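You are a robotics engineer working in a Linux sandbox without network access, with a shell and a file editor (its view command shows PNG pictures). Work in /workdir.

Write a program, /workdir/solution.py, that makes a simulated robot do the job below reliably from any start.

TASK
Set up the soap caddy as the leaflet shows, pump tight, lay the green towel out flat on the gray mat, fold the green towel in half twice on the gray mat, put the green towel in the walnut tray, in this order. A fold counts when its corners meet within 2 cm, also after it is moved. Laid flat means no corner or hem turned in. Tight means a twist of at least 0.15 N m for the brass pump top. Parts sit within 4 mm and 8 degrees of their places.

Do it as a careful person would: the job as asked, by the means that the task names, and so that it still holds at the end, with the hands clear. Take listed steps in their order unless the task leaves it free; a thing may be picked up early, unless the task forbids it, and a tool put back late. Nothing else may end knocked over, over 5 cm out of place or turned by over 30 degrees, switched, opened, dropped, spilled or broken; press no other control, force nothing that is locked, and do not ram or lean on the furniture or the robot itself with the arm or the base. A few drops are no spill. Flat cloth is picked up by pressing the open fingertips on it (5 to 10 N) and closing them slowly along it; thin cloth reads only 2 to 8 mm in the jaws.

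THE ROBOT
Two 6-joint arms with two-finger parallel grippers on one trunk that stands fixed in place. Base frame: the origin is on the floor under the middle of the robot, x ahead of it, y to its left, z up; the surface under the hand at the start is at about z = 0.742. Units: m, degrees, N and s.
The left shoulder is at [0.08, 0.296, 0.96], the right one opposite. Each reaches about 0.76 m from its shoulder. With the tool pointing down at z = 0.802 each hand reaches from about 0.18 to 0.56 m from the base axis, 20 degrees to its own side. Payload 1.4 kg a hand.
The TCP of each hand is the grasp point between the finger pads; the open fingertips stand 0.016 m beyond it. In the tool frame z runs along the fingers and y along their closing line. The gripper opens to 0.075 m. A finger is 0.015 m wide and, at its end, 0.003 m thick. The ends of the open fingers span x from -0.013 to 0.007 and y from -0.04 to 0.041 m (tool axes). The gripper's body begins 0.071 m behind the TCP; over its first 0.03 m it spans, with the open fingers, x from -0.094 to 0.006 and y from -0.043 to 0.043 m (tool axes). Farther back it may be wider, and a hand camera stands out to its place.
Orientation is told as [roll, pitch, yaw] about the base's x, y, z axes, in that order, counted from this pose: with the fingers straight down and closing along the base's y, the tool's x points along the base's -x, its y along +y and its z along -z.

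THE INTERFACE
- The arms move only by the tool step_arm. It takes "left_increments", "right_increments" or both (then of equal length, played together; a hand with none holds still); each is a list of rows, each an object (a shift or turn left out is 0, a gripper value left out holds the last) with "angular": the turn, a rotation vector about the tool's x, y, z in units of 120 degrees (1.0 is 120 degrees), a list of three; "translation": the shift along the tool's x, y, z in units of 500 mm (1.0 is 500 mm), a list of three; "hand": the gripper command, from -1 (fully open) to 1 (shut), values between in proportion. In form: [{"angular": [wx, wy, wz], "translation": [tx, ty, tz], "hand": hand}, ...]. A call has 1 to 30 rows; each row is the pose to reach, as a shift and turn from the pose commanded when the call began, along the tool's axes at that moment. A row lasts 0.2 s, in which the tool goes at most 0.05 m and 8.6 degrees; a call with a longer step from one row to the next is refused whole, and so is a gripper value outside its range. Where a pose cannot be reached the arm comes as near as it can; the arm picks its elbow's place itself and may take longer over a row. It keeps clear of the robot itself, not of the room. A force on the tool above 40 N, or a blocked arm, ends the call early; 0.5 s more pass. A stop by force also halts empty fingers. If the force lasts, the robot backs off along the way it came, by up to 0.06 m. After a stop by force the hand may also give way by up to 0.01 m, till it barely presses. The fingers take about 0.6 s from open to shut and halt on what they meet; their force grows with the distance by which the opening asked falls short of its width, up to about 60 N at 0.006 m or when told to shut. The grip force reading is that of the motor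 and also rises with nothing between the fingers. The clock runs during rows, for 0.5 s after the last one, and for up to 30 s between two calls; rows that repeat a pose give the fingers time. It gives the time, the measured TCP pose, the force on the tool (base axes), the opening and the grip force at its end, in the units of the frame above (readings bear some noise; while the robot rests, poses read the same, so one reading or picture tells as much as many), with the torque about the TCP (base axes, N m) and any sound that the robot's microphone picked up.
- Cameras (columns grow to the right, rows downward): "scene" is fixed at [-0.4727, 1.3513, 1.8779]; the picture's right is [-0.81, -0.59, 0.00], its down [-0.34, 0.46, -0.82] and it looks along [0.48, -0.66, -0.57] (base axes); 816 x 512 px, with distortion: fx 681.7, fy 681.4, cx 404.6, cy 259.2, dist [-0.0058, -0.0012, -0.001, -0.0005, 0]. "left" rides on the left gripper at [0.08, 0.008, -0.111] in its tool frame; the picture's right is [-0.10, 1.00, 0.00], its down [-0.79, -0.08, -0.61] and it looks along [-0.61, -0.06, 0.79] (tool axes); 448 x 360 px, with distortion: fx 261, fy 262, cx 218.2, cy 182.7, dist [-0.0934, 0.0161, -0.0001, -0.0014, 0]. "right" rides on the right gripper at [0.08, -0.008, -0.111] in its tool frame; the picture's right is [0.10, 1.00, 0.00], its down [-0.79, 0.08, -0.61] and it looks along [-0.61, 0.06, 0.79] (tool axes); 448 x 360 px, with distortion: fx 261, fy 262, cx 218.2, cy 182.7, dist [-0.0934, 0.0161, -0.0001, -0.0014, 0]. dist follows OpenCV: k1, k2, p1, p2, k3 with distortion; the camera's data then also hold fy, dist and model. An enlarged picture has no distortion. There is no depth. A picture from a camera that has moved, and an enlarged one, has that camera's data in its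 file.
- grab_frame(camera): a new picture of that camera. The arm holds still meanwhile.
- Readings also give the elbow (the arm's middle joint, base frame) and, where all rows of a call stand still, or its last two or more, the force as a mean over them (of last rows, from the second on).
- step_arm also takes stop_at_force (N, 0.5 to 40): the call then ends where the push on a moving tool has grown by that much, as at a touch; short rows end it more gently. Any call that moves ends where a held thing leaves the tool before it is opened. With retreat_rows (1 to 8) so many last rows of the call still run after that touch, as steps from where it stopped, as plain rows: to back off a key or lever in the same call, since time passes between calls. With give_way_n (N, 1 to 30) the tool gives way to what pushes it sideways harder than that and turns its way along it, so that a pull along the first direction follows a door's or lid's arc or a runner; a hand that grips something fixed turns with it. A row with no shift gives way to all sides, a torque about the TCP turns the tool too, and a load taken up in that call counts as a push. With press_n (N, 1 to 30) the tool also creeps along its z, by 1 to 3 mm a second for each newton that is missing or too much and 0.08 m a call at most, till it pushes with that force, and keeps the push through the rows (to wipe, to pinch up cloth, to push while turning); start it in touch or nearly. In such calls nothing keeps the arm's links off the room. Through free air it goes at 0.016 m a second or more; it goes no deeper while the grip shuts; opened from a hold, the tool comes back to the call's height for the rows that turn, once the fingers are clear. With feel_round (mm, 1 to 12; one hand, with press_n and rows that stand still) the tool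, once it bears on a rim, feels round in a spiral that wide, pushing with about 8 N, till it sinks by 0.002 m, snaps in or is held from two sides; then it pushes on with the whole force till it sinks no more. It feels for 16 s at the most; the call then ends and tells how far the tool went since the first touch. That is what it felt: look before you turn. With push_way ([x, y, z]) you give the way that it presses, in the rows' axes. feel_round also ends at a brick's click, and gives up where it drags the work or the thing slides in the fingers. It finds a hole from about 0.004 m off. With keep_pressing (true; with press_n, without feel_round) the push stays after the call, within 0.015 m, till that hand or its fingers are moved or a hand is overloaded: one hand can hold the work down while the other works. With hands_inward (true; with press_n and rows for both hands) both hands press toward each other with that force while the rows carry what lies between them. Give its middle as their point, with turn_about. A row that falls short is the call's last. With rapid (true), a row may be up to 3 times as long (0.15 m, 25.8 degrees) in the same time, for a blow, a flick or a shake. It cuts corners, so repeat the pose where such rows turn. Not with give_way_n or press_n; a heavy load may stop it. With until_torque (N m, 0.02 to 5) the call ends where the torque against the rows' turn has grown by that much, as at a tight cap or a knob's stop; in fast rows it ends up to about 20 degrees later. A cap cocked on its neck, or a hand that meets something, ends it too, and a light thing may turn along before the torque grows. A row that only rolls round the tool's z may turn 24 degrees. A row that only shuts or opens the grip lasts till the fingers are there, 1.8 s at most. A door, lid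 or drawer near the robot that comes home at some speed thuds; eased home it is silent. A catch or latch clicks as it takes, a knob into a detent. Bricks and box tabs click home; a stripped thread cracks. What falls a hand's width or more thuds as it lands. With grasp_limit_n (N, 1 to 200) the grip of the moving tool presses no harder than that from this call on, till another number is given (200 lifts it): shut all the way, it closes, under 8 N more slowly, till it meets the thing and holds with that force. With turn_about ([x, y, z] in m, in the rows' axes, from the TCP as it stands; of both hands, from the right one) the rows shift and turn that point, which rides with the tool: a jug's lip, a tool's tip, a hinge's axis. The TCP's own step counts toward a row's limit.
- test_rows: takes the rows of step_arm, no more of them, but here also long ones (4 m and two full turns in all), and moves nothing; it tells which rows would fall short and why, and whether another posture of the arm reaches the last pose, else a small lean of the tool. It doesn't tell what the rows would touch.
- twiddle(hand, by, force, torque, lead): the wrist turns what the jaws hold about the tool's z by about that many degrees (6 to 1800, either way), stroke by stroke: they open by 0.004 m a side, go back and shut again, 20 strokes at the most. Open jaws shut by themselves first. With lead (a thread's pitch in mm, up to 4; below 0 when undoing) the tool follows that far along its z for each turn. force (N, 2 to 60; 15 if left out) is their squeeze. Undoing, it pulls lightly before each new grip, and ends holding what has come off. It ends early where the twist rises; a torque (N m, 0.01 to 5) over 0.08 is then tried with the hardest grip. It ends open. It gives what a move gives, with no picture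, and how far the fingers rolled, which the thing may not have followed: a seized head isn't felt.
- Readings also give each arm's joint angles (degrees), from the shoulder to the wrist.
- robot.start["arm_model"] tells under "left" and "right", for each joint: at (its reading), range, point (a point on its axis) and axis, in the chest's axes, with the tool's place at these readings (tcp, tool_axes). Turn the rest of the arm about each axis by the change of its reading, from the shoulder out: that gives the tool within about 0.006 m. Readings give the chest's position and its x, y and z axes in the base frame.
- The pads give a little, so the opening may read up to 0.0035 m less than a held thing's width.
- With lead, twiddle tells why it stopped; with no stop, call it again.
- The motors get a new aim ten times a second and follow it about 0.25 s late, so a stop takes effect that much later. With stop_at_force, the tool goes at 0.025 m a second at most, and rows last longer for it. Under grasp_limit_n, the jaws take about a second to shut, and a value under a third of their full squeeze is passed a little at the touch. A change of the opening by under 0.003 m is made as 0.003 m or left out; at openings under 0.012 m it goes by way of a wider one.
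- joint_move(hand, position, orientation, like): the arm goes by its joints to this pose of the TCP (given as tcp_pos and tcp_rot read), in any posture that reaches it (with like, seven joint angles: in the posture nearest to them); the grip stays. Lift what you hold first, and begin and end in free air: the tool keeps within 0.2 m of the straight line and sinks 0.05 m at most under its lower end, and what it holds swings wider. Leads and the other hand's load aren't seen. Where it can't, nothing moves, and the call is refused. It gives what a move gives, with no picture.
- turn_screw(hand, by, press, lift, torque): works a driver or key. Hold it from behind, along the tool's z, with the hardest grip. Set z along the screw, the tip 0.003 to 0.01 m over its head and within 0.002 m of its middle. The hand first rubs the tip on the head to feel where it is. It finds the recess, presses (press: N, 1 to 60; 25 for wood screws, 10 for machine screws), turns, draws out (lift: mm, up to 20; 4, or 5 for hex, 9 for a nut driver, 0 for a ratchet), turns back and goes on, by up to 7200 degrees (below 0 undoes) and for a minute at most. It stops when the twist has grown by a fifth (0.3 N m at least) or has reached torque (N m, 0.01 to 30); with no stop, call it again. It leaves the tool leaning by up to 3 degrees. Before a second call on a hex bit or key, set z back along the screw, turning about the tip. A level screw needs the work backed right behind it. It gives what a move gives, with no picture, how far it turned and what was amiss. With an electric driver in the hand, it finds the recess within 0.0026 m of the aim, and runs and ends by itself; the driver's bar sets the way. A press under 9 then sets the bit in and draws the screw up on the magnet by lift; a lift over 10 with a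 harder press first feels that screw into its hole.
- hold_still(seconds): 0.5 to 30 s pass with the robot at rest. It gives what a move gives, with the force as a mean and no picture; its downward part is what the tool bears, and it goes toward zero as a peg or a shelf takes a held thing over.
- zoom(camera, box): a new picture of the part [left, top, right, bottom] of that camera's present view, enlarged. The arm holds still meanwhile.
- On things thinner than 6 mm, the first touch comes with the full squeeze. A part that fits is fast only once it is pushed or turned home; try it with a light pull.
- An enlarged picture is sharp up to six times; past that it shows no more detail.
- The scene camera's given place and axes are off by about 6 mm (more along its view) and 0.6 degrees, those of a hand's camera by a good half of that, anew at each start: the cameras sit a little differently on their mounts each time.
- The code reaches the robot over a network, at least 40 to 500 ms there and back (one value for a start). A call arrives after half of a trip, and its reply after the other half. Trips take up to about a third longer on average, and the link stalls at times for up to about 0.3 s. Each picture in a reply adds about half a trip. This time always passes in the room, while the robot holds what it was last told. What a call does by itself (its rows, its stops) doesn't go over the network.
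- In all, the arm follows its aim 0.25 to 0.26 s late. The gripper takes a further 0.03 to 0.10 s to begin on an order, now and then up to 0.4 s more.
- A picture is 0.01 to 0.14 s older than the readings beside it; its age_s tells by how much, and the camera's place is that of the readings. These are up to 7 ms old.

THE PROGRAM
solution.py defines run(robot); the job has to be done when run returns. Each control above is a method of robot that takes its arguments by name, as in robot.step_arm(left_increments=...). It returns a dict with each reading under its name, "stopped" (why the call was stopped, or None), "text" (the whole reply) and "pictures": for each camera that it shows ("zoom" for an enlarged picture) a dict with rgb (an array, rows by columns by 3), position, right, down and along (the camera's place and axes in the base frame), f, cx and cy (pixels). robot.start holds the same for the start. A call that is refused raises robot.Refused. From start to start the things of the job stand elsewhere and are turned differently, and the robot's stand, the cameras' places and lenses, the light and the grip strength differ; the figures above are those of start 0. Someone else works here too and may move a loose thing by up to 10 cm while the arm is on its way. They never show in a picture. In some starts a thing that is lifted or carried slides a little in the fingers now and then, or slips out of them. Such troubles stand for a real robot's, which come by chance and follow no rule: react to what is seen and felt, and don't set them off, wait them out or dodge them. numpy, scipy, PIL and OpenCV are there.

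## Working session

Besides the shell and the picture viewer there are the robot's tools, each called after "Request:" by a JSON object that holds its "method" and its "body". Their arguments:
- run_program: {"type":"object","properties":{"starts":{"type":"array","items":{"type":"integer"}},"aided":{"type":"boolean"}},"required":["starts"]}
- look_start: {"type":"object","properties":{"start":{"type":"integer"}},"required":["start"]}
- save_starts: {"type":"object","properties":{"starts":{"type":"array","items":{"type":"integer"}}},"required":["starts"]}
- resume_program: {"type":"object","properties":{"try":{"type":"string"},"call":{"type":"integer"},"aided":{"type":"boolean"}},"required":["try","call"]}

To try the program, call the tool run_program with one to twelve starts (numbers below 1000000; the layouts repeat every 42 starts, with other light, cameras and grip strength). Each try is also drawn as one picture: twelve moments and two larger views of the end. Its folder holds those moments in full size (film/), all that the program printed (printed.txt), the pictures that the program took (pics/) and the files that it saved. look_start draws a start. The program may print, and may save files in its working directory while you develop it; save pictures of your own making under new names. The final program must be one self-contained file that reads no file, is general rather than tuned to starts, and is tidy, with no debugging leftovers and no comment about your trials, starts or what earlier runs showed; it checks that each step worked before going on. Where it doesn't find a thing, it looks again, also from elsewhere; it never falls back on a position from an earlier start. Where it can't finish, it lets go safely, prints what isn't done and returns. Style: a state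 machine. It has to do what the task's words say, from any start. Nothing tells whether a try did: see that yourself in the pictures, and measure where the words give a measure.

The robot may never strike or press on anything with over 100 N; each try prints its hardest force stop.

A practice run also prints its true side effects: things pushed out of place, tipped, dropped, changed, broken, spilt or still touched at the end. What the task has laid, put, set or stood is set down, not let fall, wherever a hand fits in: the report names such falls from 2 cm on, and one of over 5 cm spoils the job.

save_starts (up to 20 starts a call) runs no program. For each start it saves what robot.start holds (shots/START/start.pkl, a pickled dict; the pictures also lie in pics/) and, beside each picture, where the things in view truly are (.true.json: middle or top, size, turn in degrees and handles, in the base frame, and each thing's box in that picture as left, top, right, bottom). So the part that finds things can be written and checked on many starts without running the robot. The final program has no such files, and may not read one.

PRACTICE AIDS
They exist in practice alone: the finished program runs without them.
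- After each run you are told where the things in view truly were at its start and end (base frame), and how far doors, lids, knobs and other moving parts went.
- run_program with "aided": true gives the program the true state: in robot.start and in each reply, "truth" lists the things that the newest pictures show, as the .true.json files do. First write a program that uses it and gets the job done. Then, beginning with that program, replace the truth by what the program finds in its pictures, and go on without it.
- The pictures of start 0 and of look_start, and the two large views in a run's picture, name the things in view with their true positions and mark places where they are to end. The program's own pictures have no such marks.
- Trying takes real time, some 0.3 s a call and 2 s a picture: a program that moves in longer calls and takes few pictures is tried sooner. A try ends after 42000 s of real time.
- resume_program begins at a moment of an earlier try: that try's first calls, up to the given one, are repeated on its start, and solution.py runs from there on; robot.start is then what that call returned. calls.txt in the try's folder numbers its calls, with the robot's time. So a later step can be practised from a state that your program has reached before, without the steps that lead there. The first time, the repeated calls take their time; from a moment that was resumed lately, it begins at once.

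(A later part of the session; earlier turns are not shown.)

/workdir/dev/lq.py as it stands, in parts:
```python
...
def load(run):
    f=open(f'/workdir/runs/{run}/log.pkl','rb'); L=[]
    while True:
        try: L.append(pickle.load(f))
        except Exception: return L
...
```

```bash
cd /workdir/dev && cat src/70_cloth.py src/80_towel.py
```

```text
# ---------------------------------------------------------------- seeing and holding cloth

TOWEL_SIZES = np.array([(0.355, 0.255), (0.355, 0.128), (0.18, 0.13)])
NEAT = ((0.954, 0.015, 40), (0.95, 0.012, 40), (0.88, 0.018, 130))
TIP = np.array([0.0, 0.0, FINGERTIP])
AHEAD, LEFT = np.eye(3)[:2]
EMPTY = 0.0008
HOVER = 0.06


def on_mat(place, height=0.0):
    return np.append(place[:2], MAT_TOP + height)


def fingertips(arm):
    return apply(arm.pose(), TIP)


def corner_pinch(corner, yaw=None):
    """The spot, yaws and opening for a pinch at a corner; unless a yaw is given, the jaws close across it."""
    tip, inward = corner
    return on_mat(tip + 0.018 * inward), bearing(inward) + np.array([0, np.pi]) if yaw is None else [yaw], 0.05


def layer_corners(view, place, ways):
    """Where folded cloth has its outermost corner and that of its top layer, along two ways from a place.

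    The top layer is the inmost stretch of cloth that no edge crosses.
    """
    steps = np.arange(-0.06, 0.03, 0.0005)
    pixels = view.project(place + steps[:, None] * ways[0] + steps[:, None, None] * ways[1])
    green = sample(view.likeness(GREEN), pixels) > 0.5
    down, right = np.gradient(np.log(sample(view.rgb.mean(-1), pixels) + 4))
    slope = np.hypot(cv2.GaussianBlur(down, (0, 0), 3, sigmaY=0.6), cv2.GaussianBlur(right, (0, 0), 0.6, sigmaY=3))
    plain = green & (slope < 3.2 * np.median(np.append(slope[green], 0)))
    corners = []
    for mask in (green, plain):
        labels = cv2.connectedComponents(cv2.erode(np.uint8(mask), disc(8)))[1]
        inmost = labels == np.bincount(labels[:40, :40].ravel(), minlength=2)[1:].argmax() + 1
        row, column = np.unravel_index((inmost + steps + steps[:, None]).argmax(), inmost.shape)
        corners.append(steps[[column, row]] + 0.004)
    return corners


class Patch:
    """The towel as these views show it from above: its outline, and where that runs out of sight.

    The smallest rectangle around it has its length along a direction that points to the left.
    """
    CELL = 0.002

    def __init__(self, views, around, solids, layers=1, reach=0.4):
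        self.views, self.solids = views, solids
        green, hidden = True, False
        for height in (0.002 * layers, 0.005 * layers):
            self.chart = Chart(around[:2] - reach, around[:2] + reach, MAT_TOP + height, self.CELL)
            total, count = self.chart.votes(views, GREEN, solids)
            green, hidden = green & (total > 0.5 * count), hidden | (count == 0)
        green = cv2.morphologyEx(cv2.morphologyEx(np.uint8(green), cv2.MORPH_OPEN, disc(1)), cv2.MORPH_CLOSE, disc(3))
        rings = cv2.findContours(green, cv2.RETR_EXTERNAL, cv2.CHAIN_APPROX_NONE)[0]
        ring = max(rings, key=cv2.contourArea, default=np.zeros((3, 1, 2), np.int32))
        self.area = cv2.contourArea(ring) * self.CELL ** 2
        self.outline = self.chart.place(ring[:, 0])
        self.mask = cv2.drawContours(np.zeros_like(green), [ring], 0, 1, -1)
        self.inside = self.chart.points[self.mask > 0]
        self.middle = self.inside.mean(0)
        self.unsure = self.outline[cv2.dilate(np.uint8(hidden), disc(3))[ring[:, 0, 1], ring[:, 0, 0]] > 0]
        box = self.chart.place(cv2.boxPoints(cv2.minAreaRect(ring)))
        sides = sorted(np.diff(box[:3], axis=0), key=norm, reverse=True)
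        self.size = norm(np.array(sides))
        self.along = heading(bearing(sides[0]) % np.pi)
        self.across = np.cross(self.along, UP)

    def corner(self, way, near=None, within=0.04):
        """The outline's farthest point that way (near a place, if given), and the direction from it into the cloth."""
        reach = self.outline @ unit(way)
        if near is not None:
            reach -= 10 * np.maximum(norm((self.outline - near)[:, :2]) - within, 0)
        tip = self.outline[reach > reach.max() - 0.0015]
        tip = tip[norm(tip - self.outline[reach.argmax()]) < 0.015].mean(0)
        inside = self.inside - tip
        return tip, unit(inside[norm(inside) < 0.04].sum(0))

    def sharp_corners(self):
        before, after = (unit(np.roll(self.outline, k, 0) - self.outline) for k in (14, -14))
        sharpness = norm(before + after) * np.sign(np.cross(before, after)[:, 2])
        found = []
        while sharpness.max() > 1:
            best = sharpness.argmax()
            found.append(self.corner(-before[best] - after[best], self.outline[best], 0.01))
            sharpness[norm(self.outline - self.outline[best]) < 0.035] = 0
        return found

    def square_corner(self, end, side):
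        """Where a rectangular towel has its corner: at the left or right end (1, -1), far or near (1, -1)."""
        return self.corner(end * self.along + side * self.across)[0]

    def end(self, end):
        """The middle of a rectangular towel's left or right end."""
        return (self.square_corner(end, 1) + self.square_corner(end, -1)) / 2

    def misfit(self, folds):
        """How far the outline and its corners are off the rectangle of a towel with so many folds."""
        half, axes = TOWEL_SIZES[folds] / 2, np.array([self.along, self.across])
        signs = np.array(list(itertools.product((-1, 1), repeat=2)))
        corners = np.array([self.square_corner(*sign) for sign in signs])
        short = (half - (corners - self.middle) @ axes.T * signs).sum(-1) / np.sqrt(2)
        beyond = (np.abs((self.outline - self.middle) @ axes.T) - half).max(-1)
        return max(short.max(), np.abs(beyond).max())

    def share(self, folds=0):
        """Its area as a share of that of a towel with so many folds."""
        return self.area / TOWEL_SIZES[folds].prod()

    def creases(self, folds):
        """How many cells well within the outline show an edge or a ridge of cloth."""
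        counts = []
        for view in self.views:
            light = blur(np.log(sample(view.rgb[..., 1], view.project(self.chart.points)) + 4), 1.0)
            within = cv2.erode(self.mask * view.shows(self.chart.points, self.solids), disc(8 + 2 * folds)) > 0
            counts.append((np.hypot(*np.gradient(light))[within] > 0.045).sum())
        return max(counts)

    def is_neat(self, folds):
        """Whether it is a towel that lies flat or evenly folded, with no corner or hem turned in."""
        share, misfit, creases = NEAT[folds]
        return self.share(folds) > share and self.misfit(folds) < misfit and self.creases(folds) < creases

    def overhang(self, pose, size):
        """How far the outline passes beyond a rectangle."""
        return (np.abs(apply(inverse(pose), self.outline)[:, :2]) - np.array(size[:2]) / 2).max()

    def hem(self, start, end):
        """From 0 to 1: how plainly an edge of cloth runs all the way from one place to another."""
        across = np.cross(UP, unit(end - start)) * np.linspace(-0.008, 0.008, 17)[:, None]
        strip = np.linspace(start, end, 100)[:, None] + across
        total, count = np.zeros((2, len(strip)))
        for view in self.views:
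            light = np.log(sample(view.rgb, view.project(strip)) + 4)
            contrast = norm(np.diff(cv2.GaussianBlur(light, (0, 0), 0.7, sigmaY=3), axis=1)).max(1) / 0.025
            contrast += np.ptp(sample(view.likeness(GREEN), view.project(strip)), axis=1) > 0.8
            seen = view.shows(strip, self.solids).all(1)
            total, count = total + seen * np.minimum(contrast, 1), count + seen
        return (total / np.maximum(count, 1)).sum() / max((count > 0).sum(), 1)

    def edge(self, side):
        """The left and right corners on the far (1) or near (-1) side of a towel that lies about flat."""
        return [self.corner(end * LEFT + side * AHEAD) for end in (1, -1)]

    def upper_edge(self):
        """The left and right corners of the upper flap's long edge, for a towel folded along its diagonal."""
        edges = []
        for end in (1, -1):
            wedge, inward = self.corner(end * LEFT), -end * LEFT
            starts = [wedge[0] + 0.06 * inward + rise * AHEAD for rise in np.arange(0.025, 0.066, 0.01)]
            ends = [wedge[0] + 0.18 * inward + rise * AHEAD for rise in np.arange(0.09, 0.151, 0.01)]
            plain = max(self.hem(*pair) for pair in itertools.product(starts, ends))
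            edges.append(([wedge, self.corner(AHEAD + 0.7 * inward)][::end], plain))
        print(' flaps', [round(e[1], 2) for e in edges])  # DEV
        return ranked(edges)[0][0]


class Hands:
    """Pinches cloth, and leads it along paths of the fingertips with one hand or both.

    The steadier they are, the less the hands tilt or swerve to ease their reach.
    """

    def __init__(self, body, steadiness=1):
        self.body, self.steadiness = body, steadiness

    def patch(self, views, around, layers=1, reach=0.4):
        tray = self.body.things['tray']
        return Patch(views, around, self.body.solids(tray) + ROBOT_BODY, layers, reach)

    def strain(self, arm, poses, opening, shun_other=True):
        """The cost of each of these hand poses in reach and room."""
        joints = arm.solve(poses)
        cost = shortfall(np.minimum(leeway(joints), joints[..., 2] - 43 * DEG), -DEG, 12 * DEG)
        obstacles = self.body.obstacles(arm)[:None if shun_other else -1]
        some = np.isfinite(cost)
        room = arm.room(joints[some], obstacles, finger_points(opening)[::2] - [0, 0, 0.012])
        cost[some] += shortfall(room, 0.0, 0.012)
        return cost

    def go_to_best(self, arm, poses, costs):
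        if not np.isfinite(costs.min()):
            raise Setback(f'the {arm.side} hand lacks the reach or the room')
        self.body.travel(arm, poses[costs.argmin()])

    def approaches(self, arm, spot, yaws, opening, lean=0.0):
        """Hand poses for a pinch at a spot, turned about to one of the yaws, and their costs.

        The jaws have to keep clear of the tray's rim all the way as they close.
        """
        yaw, swerve, tilt = grid(yaws, np.arange(-60, 61, 5) * DEG, np.arange(-30, 51, 5) * DEG)
        poses = hand_pose(spot + opening / 2 * abs(np.sin(lean)) * UP, yaw + swerve, tilt, lean) @ shift(-TIP)
        costs = self.strain(arm, poses, opening) + self.strain(arm, raised(poses, HOVER), opening)
        costs += self.steadiness * (3 * tilt ** 2 + 6 * swerve ** 2)
        swept = apply(poses, np.linspace(-0.5, 0.5, 9)[:, None] * opening * LEFT)
        costs[gap(swept, 0.0, self.body.things['tray'].solids()) < 0.013] = np.inf
        return poses, costs + 0.3 * wrap(yaw - arm.outward(spot)) ** 2

    def poise(self, arm, spot, yaws, opening, lean=0.0):
        """Brings the open hand over a spot; gives the pose to pinch in."""
        poses, costs = self.approaches(arm, spot, yaws, opening, lean)
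        p = poses[costs.argmin()]; print('poise', arm.side, spot * 1e3, round(costs.min(), 1), np.array([wrap(bearing(p[:3, 1]) - np.pi / 2 - yaws[0], np.pi), np.arcsin(p[2, 0])]) / DEG)  # DEV
        arm.opening = opening
        self.go_to_best(arm, raised(poses, HOVER), costs)
        return poses[costs.argmin()]

    def drift(self, arm, mark, outward, layers=1):
        """How far a mark on the outline lies from where it was taken to be, as the poised hand's camera shows it."""
        patch = self.patch([self.body.picture(arm)], mark, layers, 0.05)
        offset = on_mat(patch.corner(outward, mark, 0.015)[0]) - on_mat(mark)
        print(' drift', arm.side, offset * 1e3)  # DEV
        if norm(offset) > 0.025:
            raise Setback('the towel has moved')
        return offset

    def poise_at_corner(self, arm, corner, yaw=None):
        pose = self.poise(arm, *corner_pinch(corner, yaw))
        return shift(self.drift(arm, corner[0], -corner[1])) @ pose

    def pinch(self, poses):
        """Comes down to these poses (by arm), presses the fingertips on the cloth and closes them along it."""
        body = self.body
        for height in (0.015, 0.0):
            body.follow({arm: [raised(pose, height)] for arm, pose in poses.items()}, pace=0.01)
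        rows = {f'{arm.side}_increments': [as_row(np.eye(4), arm.opening * min(1, k / 8)) for k in range(11, -2, -1)]
                for arm in poses}
        if not body.send(**rows, press_n=5, grasp_limit_n=FULL_SQUEEZE):
            body.set_jaws(poses, 0.0, wait=3)
        for arm in poses:
            arm.opening = 0.0
            print(' pinched', arm.side, arm.width, between(poses[arm], arm.pose())[0] * 1e3)  # DEV
        if min(arm.width for arm in poses) < EMPTY:
            raise Setback('the jaws missed the towel')

    def course(self, arm, points, yaws, partner):
        """Hand poses along a path of the fingertips: steady, upright and near the yaws, as reach and room allow.

        Where the other hand has a path too, each arm keeps to its side of the middle between the two.
        """
        swerve, tilt = grid(np.arange(-60, 61, 15) * DEG, np.arange(-30, 81, 10) * DEG)
        poses = hand_pose(points[:, None], yaws[:, None] + swerve, tilt) @ shift(-TIP)
        costs = self.strain(arm, poses, 0.005, partner is None) + self.steadiness * (tilt ** 2 + swerve ** 2)
        if partner is not None:
            centres, radii = arm.balls(arm.solve(poses))
            room = arm.way * (centres - (points + partner)[:, None, None] / 2)[..., 1] - radii
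            costs += np.clip(1 - room.min(-1) / 0.015, 0, 4) ** 2
        before, total, trail = arm.pose()[None], np.zeros(1), []
        for row, cost in zip(poses, costs):
            steps = total + 8 * cdist(row[:, :3, :3].reshape(-1, 9), before[:, :3, :3].reshape(-1, 9)) ** 2
            before, total = row, steps.min(1) + cost
            trail.append(steps.argmin(1))
        if not np.isfinite(total.min()):
            raise Setback(f'the {arm.side} hand cannot lead the towel there')
        chosen = [total.argmin()]
        for previous in trail[:0:-1]:
            chosen.append(previous[chosen[-1]])
        print(' course', arm.side, np.array([swerve[chosen[0]], tilt[chosen[0]]]) / DEG, end='')  # DEV
        return poses[np.arange(len(points)), chosen[::-1]]

    def lead(self, ways, yaws=None, pace=0.025):
        """Moves the fingertips through points (equally many, by arm), the hands turning toward the yaws."""
        corners = {arm: np.vstack([fingertips(arm), way]) for arm, way in ways.items()}
        lengths = np.max([norm(np.diff(points, axis=0)) for points in corners.values()], 0)
        moments = np.hstack([np.linspace(k, k + 1, int(length / 0.03) + 2)[1:] for k, length in enumerate(lengths)])
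        paths, courses = {arm: resample(points, range(len(points)), moments) for arm, points in corners.items()}, {}
        for arm, path in paths.items():
            turns = hand_yaw(arm) + np.linspace(0, wrap(yaws[arm] - hand_yaw(arm)) if yaws else 0, len(moments))
            courses[arm] = self.course(arm, path, turns, paths.get(self.body.other(arm)))
        for poses in zip(*courses.values()) if len(ways) == 2 else ():
            one, other = (arm.obstacle(arm.solve(pose)) for arm, pose in zip(courses, poses))
< truncated lines 276-331 >
... lie: on the mat, as handy for the arms as that allows."""
        middle = on_mat(self.mat.pose[:3, 3])
        return middle + np.clip((HANDY_REACH * AHEAD - middle) * [0.35, 0.1, 0], -0.015, 0.022)

    def lies_well(self, patch):
        """Whether the towel is on the mat, and not too near the robot for upright hands."""
        return patch.overhang(self.mat.pose, MAT_SIZE) < 0.014 and patch.outline[:, 0].min() > NEAREST_HEM

    def is_in_tray(self, patch, margin):
        return self.tray.pose is not None and patch.overhang(self.tray.pose, TRAY_SIZE) < margin

    def span(self):
        return norm(fingertips(self.body.left) - fingertips(self.body.right))

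    def look(self, layers=1):
        """The towel on the mat, as both cameras show it."""
        crossing_first = sorted(self.both, key=lambda arm: arm.way * (fingertips(arm) - self.centre())[1])
        views = [self.hands.lookout(arm) for arm in crossing_first]
        patch = self.hands.patch(views, self.centre(), layers)
        if len(patch.unsure):
            views += [self.hands.lookout(arm, 20 * DEG) for arm in self.both]
            patch = self.hands.patch(views, self.centre(), layers)
        return patch

    def look_at(self, arm, place, layers):
        views = []
        for distance in (0.32, 0.3):
            self.body.aim(arm, on_mat(place, 0.02), distance, views, 25 * DEG)
            views.append(self.body.picture(arm))
        return self.hands.patch(views, place, layers)

    def locate(self, layers):
        """The towel wherever it lies: on the mat, else as the hand on its side of the table sees it."""
        patch = self.look(layers)
        if patch.area > 0.006 and abs(patch.middle[1] - self.centre()[1]) < 0.19:
            return patch
        for arm in self.both[::-1]:
            self.hands.stand_by(self.body.other(arm))
            patch = self.hands.patch(self.scout.sweep(arm), self.centre() + [0.1, 0.3 * arm.way, 0], 4)
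            if patch.area > 0.006:
                return self.look_at(arm, patch.middle, 4)
        raise Setback('the towel was not found')

    def lead_both(self, path, span, toe=None, pace=0.025):
        """Leads the hands abreast along a path of (ahead, up), turning them outward to the toe (degrees)."""
        points = self.centre() + np.insert(path, 1, 0, axis=1)
        yaws = None if toe is None else {arm: arm.way * toe * DEG for arm in self.both}
        self.hands.lead({arm: points + span / 2 * arm.way * LEFT for arm in self.both}, yaws, pace)

    def stretch(self, ahead, height, most, toe):
        """Brings the hands abreast and draws them apart until the cloth between them is taut."""
        self.lead_both([(ahead, height)], self.span(), toe)
        while self.span() < most - 0.02:
            before = self.span()
            self.lead_both([(ahead, height)], min(before + 0.045, most))
            print(' span', round(self.span() * 1e3), end='')  # DEV
            if self.span() < before + 0.015:
                break

    def put_down(self):
        """Lowers what the hands hold of the towel onto the mat, away from the caddy and the tray."""
        places = {arm: fingertips(arm) - self.centre() for arm in self.both if not arm.opening and arm.width > EMPTY}
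        for arm in [arm for arm, place in places.items() if place[2] < 0.04]:
            self.hands.let_go([arm], 0.06)
            self.hands.stand_by(arm)
            del places[arm]
        if places:
            most = np.array([0.1, 0.17 if len(places) == 2 else 0.08, 0.035])
            self.hands.lead({arm: [self.centre() + np.clip(place, -most, most)] for arm, place in places.items()})
            self.hands.let_go(places, OPEN)

    def take_heap(self, patch, top_end):
        """Pinches the towel as it lies and gives the arm that holds it.

        It takes the top layers near an end (1 left, -1 right), or else (0) a tip or an edge that is easy to get at.
        """
        hands, random, aside = self.hands, self.body.random, patch.middle[1] - self.centre()[1]
        arm = self.body.left if (patch.middle[1] if abs(aside) < 0.15 else aside) > 0 else self.body.right
        hands.stand_by(self.body.other(arm))
        if top_end:
            spot = on_mat(patch.end(top_end) - 0.03 * top_end * patch.along, 0.02)
            hands.pinch({arm: hands.poise(arm, spot, bearing(patch.along) + np.arange(4) * np.pi / 2, 0.05)})
            return arm
        tips = patch.sharp_corners() + [patch.corner(-heading(arm.outward(patch.middle) + random.normal() / 2))]
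        costs = [hands.approaches(arm, *corner_pinch(tip))[1].min() + 0.4 * rank + 1.2 * random.random()
                 for rank, tip in enumerate(tips)]
        costs[-1] += 1
        print('tips', np.array(costs))  # DEV
        hands.pinch({arm: hands.poise_at_corner(arm, tips[np.argmin(costs)])})
        return arm

    def trail(self, arm):
        """Lets the towel hang from one hand, then lays it out toward that hand's side, its lowest corner trailing."""
        hands, side, here = self.hands, arm.way * LEFT, on_mat(fingertips(arm))
        middle = self.centre() + [-0.04, 0.01 if arm.way > 0 else -0.06, 0]
        inward = unit(middle - here)
        lift = [here + 0.04 * inward + 0.2 * UP, here + 0.12 * inward + 0.34 * UP, middle - 0.18 * side + 0.4 * UP]
        hands.lead({arm: lift}, {arm: -50 * arm.way * DEG})
        arc = [middle + out * side + up * UP for out, up in ((-0.12, 0.36), (0.04, 0.24), (0.18, 0.1))]
        hands.lead({arm: arc}, {arm: -70 * arm.way * DEG})

    def take_tail(self, arm):
        """Pinches the tip that trails on this hand's side while the other hand holds the towel."""
        for last in (False, True):
            tail = self.hands.patch([self.hands.lookout(arm)], self.centre()).corner(arm.way * LEFT)
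            if norm(tail[0] - fingertips(self.body.other(arm))) < 0.19:
                raise Setback('the towel hangs in a lump')
            try:
                return self.hands.pinch({arm: self.hands.poise_at_corner(arm, tail)})
            except Setback:
                if last:
                    raise
                self.hands.let_go([arm])

    def shake_out(self, patch, top_end):
        """Passes the towel from hand to hand until they hold opposite corners, and lays it down doubled."""
        arm = self.take_heap(patch, top_end)
        for passes_left in range(6, -1, -1):
            self.trail(arm)
            self.take_tail(self.body.other(arm))
            note(self, 'trail %s %.3f' % (arm.side, self.span()))  # DEV
            self.stretch(-0.03, 0.1, 0.43, -35)
            note(self, 'stretched %.3f' % self.span())  # DEV
            if self.span() > 0.39 or not passes_left:
                break
            self.lead_both([(-0.03, 0.035)], self.span() - 0.01)
            self.hands.let_go([arm])
            self.hands.stand_by(arm)
            arm = self.body.other(arm)
        span = self.span() - 0.006
        self.lead_both([(0, 0.24), (0.14, 0.24)], span, -50)
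        note(self, 'diagonal %.3f' % self.span(), 1)  # DEV
        arc = [(0.13, 0.215), (0.07, 0.19), (0, 0.15), (-0.07, 0.08), (-0.11, 0.02), (-0.115, 0.006)]
        self.lead_both(arc, span, -70)
        self.hands.let_go(self.both)

    def lay_out(self, edge, way):
        """Lifts the towel by the corners of a long edge and lays it down in a shallow arc, ahead (1) or back (-1)."""
        hands, normal = self.hands, np.cross(edge[0][0] - edge[1][0], UP)
        hands.pinch({arm: hands.poise_at_corner(arm, corner, bearing(normal) + arm.way * way * 35 * DEG)
                     for arm, corner in zip(self.both, edge)})
        note(self, 'edge %d' % way)  # DEV
        hands.lead({arm: [fingertips(arm) + 0.08 * UP] for arm in self.both})
        self.stretch(0, 0.25, 0.34, 20 * way)
        span = self.span() - 0.003
        self.lead_both([(-0.14 * way, 0.25)], span)
        note(self, 'hang %.3f' % self.span(), 1)  # DEV
        arc = np.array([(-0.135, 0.22), (-0.07, 0.19), (0, 0.135), (0.06, 0.07), (0.1, 0.02), (0.115, 0.003)])
        self.lead_both(arc * [way, 1], span, 35 * way)
        hands.let_go(self.both)

    def seen_corners(self, arm, patch, end, sides, moved, layers):
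        """Corners at one end of the towel, which has moved about so far, as this hand's camera shows them."""
        seen = self.hands.patch([self.body.picture(arm)], patch.end(end) + moved, layers, 0.2)
        return [seen.corner(end * patch.along + side * patch.across, patch.square_corner(end, side) + moved)[0]
                for side in sides]

    def corners_meet(self, arm, patch, end, corner, layers, reserve=CARRYING_RESERVE):
        """Whether the layers meet at the place of the far corner at one end, as seen from straight above."""
        place, ways = on_mat(corner, 0.005 * layers), (end * patch.along, patch.across)
        self.body.aim(arm, place, 0.21, insistence=15)
        view = self.body.picture(arm, place - 0.012 * sum(ways), 0.11)
        outer, upper = layer_corners(view, place, ways)
        peek(self, view, corner, ways, layers, outer, upper)  # DEV
        return max(norm(outer), norm(outer - upper)) < CORNER_GAP - reserve

    def fold_lengthwise(self, patch):
        """Lays the near edge on the far one with both hands, drawing the towel closer; tells whether it meets.

        The hands stop short by the hem that they hold, which unrolls as they open and go on. The upper
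        layer goes a little to the left, as the inside of the second fold will push its right end out again.
        """
        hands, ahead, poses = Hands(self.body, 25), patch.across, {}
        for arm in self.both:
            tip, outward = patch.square_corner(arm.way, -1), arm.way * patch.along
            pose = hands.poise(arm, on_mat(tip + 0.012 * ahead - 0.02 * outward), [bearing(-outward)], 0.04)
            poses[arm] = shift(hands.drift(arm, tip, outward - ahead)) @ pose
        hands.pinch(poses)
        note(self, 'pinched')  # DEV

        def lead(origins, path):
            hands.lead({arm: [on_mat(origins[arm] + forth * ahead, up) for forth, up in path] for arm in self.both},
                       pace=0.013)

        draw = np.clip(patch.middle[0] + 0.065 - HANDY_REACH, 0, 0.125)
        aside = {arm: between(poses[arm], arm.pose())[0] @ patch.along - 0.018 * arm.way + 0.007 for arm in self.both}
        lead({arm: fingertips(arm) for arm in self.both}, [(-draw, 0.03), (0.033 - draw, 0.055), (0.113 - draw, 0.09)])
        corners = {arm: self.seen_corners(arm, patch, arm.way, [1], -(draw + 0.01) * ahead, 1)[0] for arm in self.both}
        goals = {arm: corners[arm] - (0.036 - 0.003 * arm.way) * ahead + aside[arm] * patch.along for arm in self.both}
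        note(self, 'apex')  # DEV
        lead(goals, [(-0.035, 0.065), (-0.015, 0.045), (0, 0.03)])
        lead(goals, [(0, 0.02)])
        note(self, 'over')  # DEV
        self.body.set_jaws(self.both, 0.03, wait=3)
        lead(goals, [(0.025, 0.022), (0.02, 0.08)])
        return all(self.corners_meet(arm, patch, arm.way, corners[arm], 2) for arm in self.both)

    def poise_at_end(self, hands, arm, patch, bite, opening, layers, lean=0.0):
        """Gives the pose to pinch the middle of the folded towel's right end, one finger coming down beside it."""
        mark = patch.end(-1)
        pose = hands.poise(arm, on_mat(mark + bite * patch.along), [bearing(patch.across)], opening, -lean)
        return shift(hands.drift(arm, mark, -patch.along, layers) @ patch.along * patch.along) @ pose

    def fold_across(self, patch):
        """Lays the right end on the left one, drawing the towel toward the right arm; tells whether it meets.

        The ends are lined up by the crease, which lies flatter than the open corners and so shows more truly.
        At full stretch the hand has to tilt, which throws the hem ahead.
        """
        hands, arm = Hands(self.body, 10), self.body.right

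        def lead(near, far, path):
            throw = 0.18 * np.clip(near[1] - 0.105, 0, 0.06)
            origin = near + (far - near) @ patch.along / 2 * patch.along + (from_crease - throw) * patch.across
            hands.lead({arm: [on_mat(origin + forth * patch.along, up) for forth, up in path]}, pace=0.015)

        hands.stand_by(self.body.left)
        pose = self.poise_at_end(hands, arm, patch, 0.012, 0.055, 2, 5 * DEG)
        self.body.glide(arm, shift(-0.02 * patch.across) @ arm.pose())
        near, far = self.seen_corners(arm, patch, -1, (-1, 1), 0, 2)
        hands.pinch({arm: pose})
        from_crease = (fingertips(arm) - near) @ patch.across - 0.002
        note(self, 'pinched %.1f' % (from_crease * 1e3))  # DEV
        draw = max(patch.end(1)[1] - max(self.mat.pose[1, 3], 0.09), 0)
        lead(near, far, [(0.01 - draw / 3, 0.04), (0.04 - draw, 0.1), (0.12 - draw, 0.12), (0.18 - draw, 0.135),
                         (0.25 - draw, 0.095)])
        near, far = self.seen_corners(arm, patch, 1, (-1, 1), -draw * patch.along, 2)
        note(self, 'near')  # DEV
        lead(near, far, [(-0.0445, 0.045)])
        lead(near, far, [(-0.0425, 0.032)])
        note(self, 'over')  # DEV
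        hands.let_go([arm], 0.04)
        hands.stand_by(self.body.right)
        return self.corners_meet(self.body.left, patch, 1, far - 0.008 * patch.along, 4)

    def look_in_tray(self):
        """Finds the tray anew, and gives what shows of the towel in and around it."""
        arm = self.body.right
        if self.tray.pose is None:
            self.scout.search(arm, self.tray, [])
        patch = self.look_at(arm, self.tray.centre(), 4)
        if not self.scout.confirm(patch.views[-1:], self.tray):
            self.scout.search(arm, self.tray, patch.views)
        return patch

    def stow(self, patch):
        """Draws the folded towel into the tray by its closed end, which keeps its layers in line."""
        hands, arm = self.hands, self.body.right
        hands.stand_by(self.body.left)
        self.look_in_tray()
        pose = self.poise_at_end(hands, arm, patch, 0.025, OPEN, 4, 14 * DEG)
        hands.pinch({arm: pose})
        note(self, 'pinched')  # DEV
        swing = wrap(bearing(self.tray.pose[:3, 1]) - bearing(patch.along), np.pi)
        middle = on_mat(patch.middle + between(pose, arm.pose())[0] - 0.015 * patch.along)
        move = shift(self.tray.pose[:3, 3] + 0.006 * UP) @ turn('z', swing) @ shift(-middle)
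        path = [(0, 0), (0, 0.03), (-0.02, 0.06), (0.13, 0.06), (0.04, 0.05), (0.01, 0.025), (0.01, 0.004)]
        stops = np.array([shift(back * patch.along + up * UP) @ arm.pose() for back, up in path])
        stops[3:] = move @ stops[3:]
        stops = [stop for k, stop in enumerate(stops) if k not in (3, 4) or stop[1, 3] < stops[2, 1, 3]]
        for part in (stops[:-1], stops[-2:]):
            hands.carry({arm: np.vstack([line(a, b, 0.004, 2 * DEG) for a, b in zip(part, part[1:])])}, 0.015)
        hands.let_go([arm], 0.06)
```

```bash
cd /workdir/dev && cat > lg.py <<'E'
import pickle,sys,glob,numpy as np
np.set_printoptions(precision=1,suppress=True,linewidth=200)
run,a,b=sys.argv[1],int(sys.argv[2]),int(sys.argv[3]); side=sys.argv[4] if len(sys.argv)>4 else 'left'
f=open(f'/workdir/runs/{run}/log.pkl','rb')
while True:
    try: n,name,kw,r=pickle.load(f)
    except EOFError: break
    if a<=n<=b and name!='zoom':
        rows=kw.get(side+'_increments',[])
        print(n,len(rows),'h%.2f'%rows[-1]['hand'] if rows else '',{k:v for k,v in kw.items() if 'incr' not in k},np.array(r[side+'_tcp_pos'])*1e3,np.array(r[side+'_tcp_rot']),'F',np.array(r[side+'_contact_force']),'T',r[side+'_wrist_torque'],r[side+'_grip_width'],(r['stopped'] or '')[:30])
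E
python lg.py 066_start297 208 234
```

```text
208 1 h-0.23 {} [382.5 443.6 894.2] [  1.   -9.3 100.2] F [-0.2 -0.4 -0.4] T [0.0, -0.01, -0.03] 0.046 
209 5 h-0.23 {} [383.1 445.9 851.7] [  0.3  -9.7 100.5] F [0.6 0.2 1.2] T [-0.08, 0.0, 0.03] 0.046 
210 1 h-0.23 {} [382.7 443.7 846.3] [  1.   -9.4 100. ] F [-1.2 -0.8  1.5] T [-0.01, 0.04, 0.06] 0.046 
211 1 h-0.23 {} [382.5 443.7 846.6] [  0.9  -9.7 100. ] F [ 5.   2.5 -1. ] T [-0.08, -0.01, -0.01] 0.046 
212 1 h-0.23 {} [383.2 444.8 849.4] [  0.6  -9.5 100.1] F [-1.6 -1.3 -2.7] T [0.04, -0.02, 0.01] 0.046 
213 2 h1.00 {'grasp_limit_n': 38} [384.4 444.6 852.1] [  0.6  -9.6 100. ] F [ 1.5  0.6 -0.2] T [-0.05, 0.01, -0.02] 0.029 
214 5 h1.00 {'until_torque': 0.25} [383.5 444.1 851.2] [ 0.5 -9.1 79.9] F [-4.1 -0.1  3.9] T [0.02, 0.16, 0.09] 0.029 
215 5 h1.00 {'until_torque': 0.25} [383.9 443.9 851.1] [ 1.4 -8.5 51.5] F [-2.1 -0.5  5. ] T [-0.1, 0.05, 0.11] 0.029 
216 4 h1.00 {'until_torque': 0.25} [383.2 443.8 850.7] [ 1.4 -8.1 28.5] F [-0.9  0.2  7.8] T [-0.06, 0.06, 0.11] 0.029 
217 5 h1.00 {'until_torque': 0.25} [382.8 443.5 850.2] [ 1.8 -7.5  3.9] F [ 3.   1.3 13.5] T [-0.08, -0.02, 0.11] 0.029 
218 5 h1.00 {'until_torque': 0.25} [382.  444.8 850.1] [  1.1  -7.  -19.9] F [-0.6 -1.2 11.3] T [0.03, -0.03, 0.13] 0.029 
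219 4 h1.00 {'until_torque': 0.25} [382.2 444.4 849.8] [  0.6  -6.3 -40.9] F [ 0.4  0.2 13.9] T [-0.03, -0.05, 0.1] 0.029 
220 5 h1.00 {'until_torque': 0.25} [382.1 445.7 849.3] [ -0.4  -6.1 -65.1] F [ 1.4 -1.2 15.7] T [0.0, -0.13, 0.1] 0.029 
221 4 h1.00 {'until_torque': 0.25} [381.5 447.1 849. ] [ -1.2  -6.  -88.2] F [ 0.  -2.3 16.8] T [-0.15, -0.17, 0.22] 0.029 
222 2 h1.00 {'until_torque': 0.25} [381.6 447.3 847.5] [ -1.4  -6.8 -94.7] F [-2.1 -2.5 20.2] T [-0.17, -0.01, 0.19] 0.029 
223 2 h-1.00 {'grasp_limit_n': 200} [375.9 444.5 832.8] [ -3.1  -7.6 -95.4] F [ 4.1 -0.2 -1.9] T [0.09, 0.11, 0.0] 0.0608 stopped in row 1 (left hand): 
224 5 h-1.00 {} [383.7 447.2 898.1] [ -0.8  -6.7 -95.6] F [-0.9 -0.2 -2.6] T [0.01, -0.02, -0.01] 0.075 
225 21 h-0.23 {} [383.  442.8 893.8] [ 1.3 -8.7 69.9] F [-2.  -2.1  2.6] T [-0.07, 0.06, -0.02] 0.046 
227 1 h-0.23 {} [381.5 443.6 893.5] [ 1.7 -8.7 73.6] F [-4.8 -3.3 -0.9] T [-0.05, -0.03, -0.06] 0.046 
228 5 h-0.23 {} [384.6 446.2 848.8] [ 1.1 -9.3 73.5] F [ 1.8 -0.2  0.5] T [-0.1, 0.04, 0.04] 0.046 
229 1 h-0.23 {} [382.9 444.8 846.5] [ 1.3 -9.  73.1] F [0.9 0.2 2.5] T [-0.02, 0.05, 0.05] 0.046 
230 2 h1.00 {'grasp_limit_n': 38} [382.2 443.6 845.2] [ 1.4 -8.9 72.8] F [-1.3 -0.5  1.5] T [0.0, 0.03, 0.05] 0.0288 
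231 4 h1.00 {'until_torque': 0.25} [382.3 444.4 845.6] [ 1.3 -8.1 59.5] F [1.4 0.1 0.1] T [0.03, 0.09, -0.04] 0.0288 stopped in row 4 (left hand): 
232 2 h-1.00 {'grasp_limit_n': 200} [382.6 443.9 845.5] [ 1.4 -8.2 59.3] F [-0.9 -0.1  0.3] T [0.0, -0.01, -0.02] 0.075 
233 5 h-1.00 {} [379.6 442.  899.9] [ 1.6 -7.8 59.3] F [-0.9 -0.9 -2.3] T [0.04, -0.06, -0.03] 0.075 
234 1 h-1.00 {} [394.3 453.6 927.2] [ 1.8 -6.1 61.5] F [-6.8 -4.  -2.4] T [0.07, -0.06, 0.02] 0.075 
```

```bash
cd /workdir/dev && cat > tw.py <<'E'
import pickle,sys,glob,numpy as np
np.set_printoptions(precision=1,suppress=True,linewidth=200)
rows=[]
for b in sys.argv[1:]:
  for d in sorted(glob.glob(f'/workdir/runs/{b}_*')):
    f=open(d+'/log.pkl','rb'); L=[]
    while True:
        try: L.append(pickle.load(f))
        except EOFError: break
    L=[l for l in L if l[1]=='step_arm']
    k=0; s=0
    while k<len(L):
        if 'until_torque' in L[k][2]:
            j=k
            while 'until_torque' in L[j][2]: j+=1
            F=np.array([l[3]['left_contact_force'] for l in L[k:j]])
            jump=(np.array(L[j][3]['left_tcp_pos'])-L[j-1][3]['left_tcp_pos'])*1e3
            dz=(L[j-1][3]['left_tcp_pos'][2]-L[k-1][3]['left_tcp_pos'][2])*1e3
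            rows.append((d[-8:],s,j-k,F[:,2].min(),F[:,2].max(),np.hypot(F[:,0],F[:,1]).max(),np.hypot(*jump[:2]),jump[2],dz)); s+=1
            k=j
        k+=1
A=np.array([r[2:] for r in rows])
print(len(A)); 
for q in (1,10,50,90,99): print(q,np.percentile(A,q,axis=0))
for r in sorted(rows,key=lambda r:-r[4])[:6]+sorted(rows,key=lambda r:-r[5])[:6]: print(r[:3],np.array(r[3:]))
print('first strokes'); print(np.array([r[2:] for r in rows if r[1]==0]))
E
python tw.py 064 066
```

```text
135
1 [  1.   -4.2  -2.1   2.4   0.1 -19.3  -5. ]
10 [ 3.  -2.6 -0.5  4.7  0.5 -8.3 -3.7]
50 [ 7.  -0.4  2.5  6.9  2.1 -0.4 -1.5]
90 [ 9.   1.2  7.2  9.9  6.1  1.3 -0.1]
99 [ 9.   2.8 11.7 12.5  9.   6.3  1.7]
('start297', 4, 9) [  3.9  20.2   4.1   6.4 -14.7  -4.6]
('start252', 0, 9) [ 0.8 12.1  4.1  5.8 -9.1 -4.1]
('start300', 1, 9) [  0.4  11.    8.7   3.2 -21.5  -4.9]
('start302', 1, 8) [  1.   10.5   5.1   6.1 -13.4  -2.8]
('start313', 1, 8) [  2.9  10.5   7.    6.6 -19.1  -5. ]
('start297', 3, 7) [  1.5   9.5   4.3   6.2 -12.5  -2. ]
('start309', 3, 8) [-0.4  1.  13.7  2.6  8.3 -0.6]
('start266', 1, 9) [-1.3  2.4 12.7  0.4  0.  -0.5]
('start309', 5, 3) [-0.4  3.4 12.1  1.3 -5.9 -0.9]
('start257', 3, 9) [-0.5  2.3 11.6  1.2  0.4 -1.4]
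('start257', 4, 8) [-0.9  3.4 11.6  0.6 -0.8 -0.6]
('start257', 0, 8) [-2.   1.1 11.3  0.7 -0.2 -0.2]
first strokes
[[  9.    0.8  12.1   4.1   5.8  -9.1  -4.1]
 [  6.   -0.1   2.9   6.6   1.4  -0.3  -1. ]
 [  6.   -0.4   0.5   8.4   6.   -1.1  -1.9]
 [  8.   -2.    1.1  11.3   0.7  -0.2  -0.2]
 [  8.   -1.9   2.1   5.1   2.8  -1.2  -3.3]
 [  6.    0.3   2.4   7.9   0.5   0.4  -1.5]
 [  8.   -0.4   7.1   8.2   7.5 -19.4  -3.4]
 [  5.   -1.    3.1   5.7   1.9  -0.1  -1. ]
 [  5.   -1.8  -0.1   5.3   3.    2.   -0.7]
 [  7.   -1.    2.4   7.9   2.4  -1.6  -1. ]
 [  5.    1.3   3.5   4.7   0.6  -1.9  -0.7]
 [  6.   -1.7  -0.4   5.4   2.5   0.5   2.5]
 [  7.    2.3   7.2   3.8   7.4 -10.   -1.5]
 [  7.    0.9   5.9   6.9   4.9  -8.1  -2.4]
 [  6.    1.8   3.7   4.2   3.2  -3.7  -2.3]
 [  5.    0.9   3.1   4.6   2.   -2.3  -2.8]
 [  6.   -2.   -0.7   8.8   2.6  -0.4  -1.3]
 [  5.   -3.   -0.6   6.1   2.8   5.5  -0.4]
 [  6.   -2.9   0.9   5.8   0.8   1.5  -1.5]
 [  5.   -1.8  -0.5   9.5   3.6   6.6  -1.4]
 [  5.    0.5   3.    5.8   3.1  -2.   -1.3]
 [  6.    1.1   4.5   5.6   0.5   0.2  -0.7]
 [  6.   -1.    0.8   8.1   3.2  -1.7  -0.7]]
```

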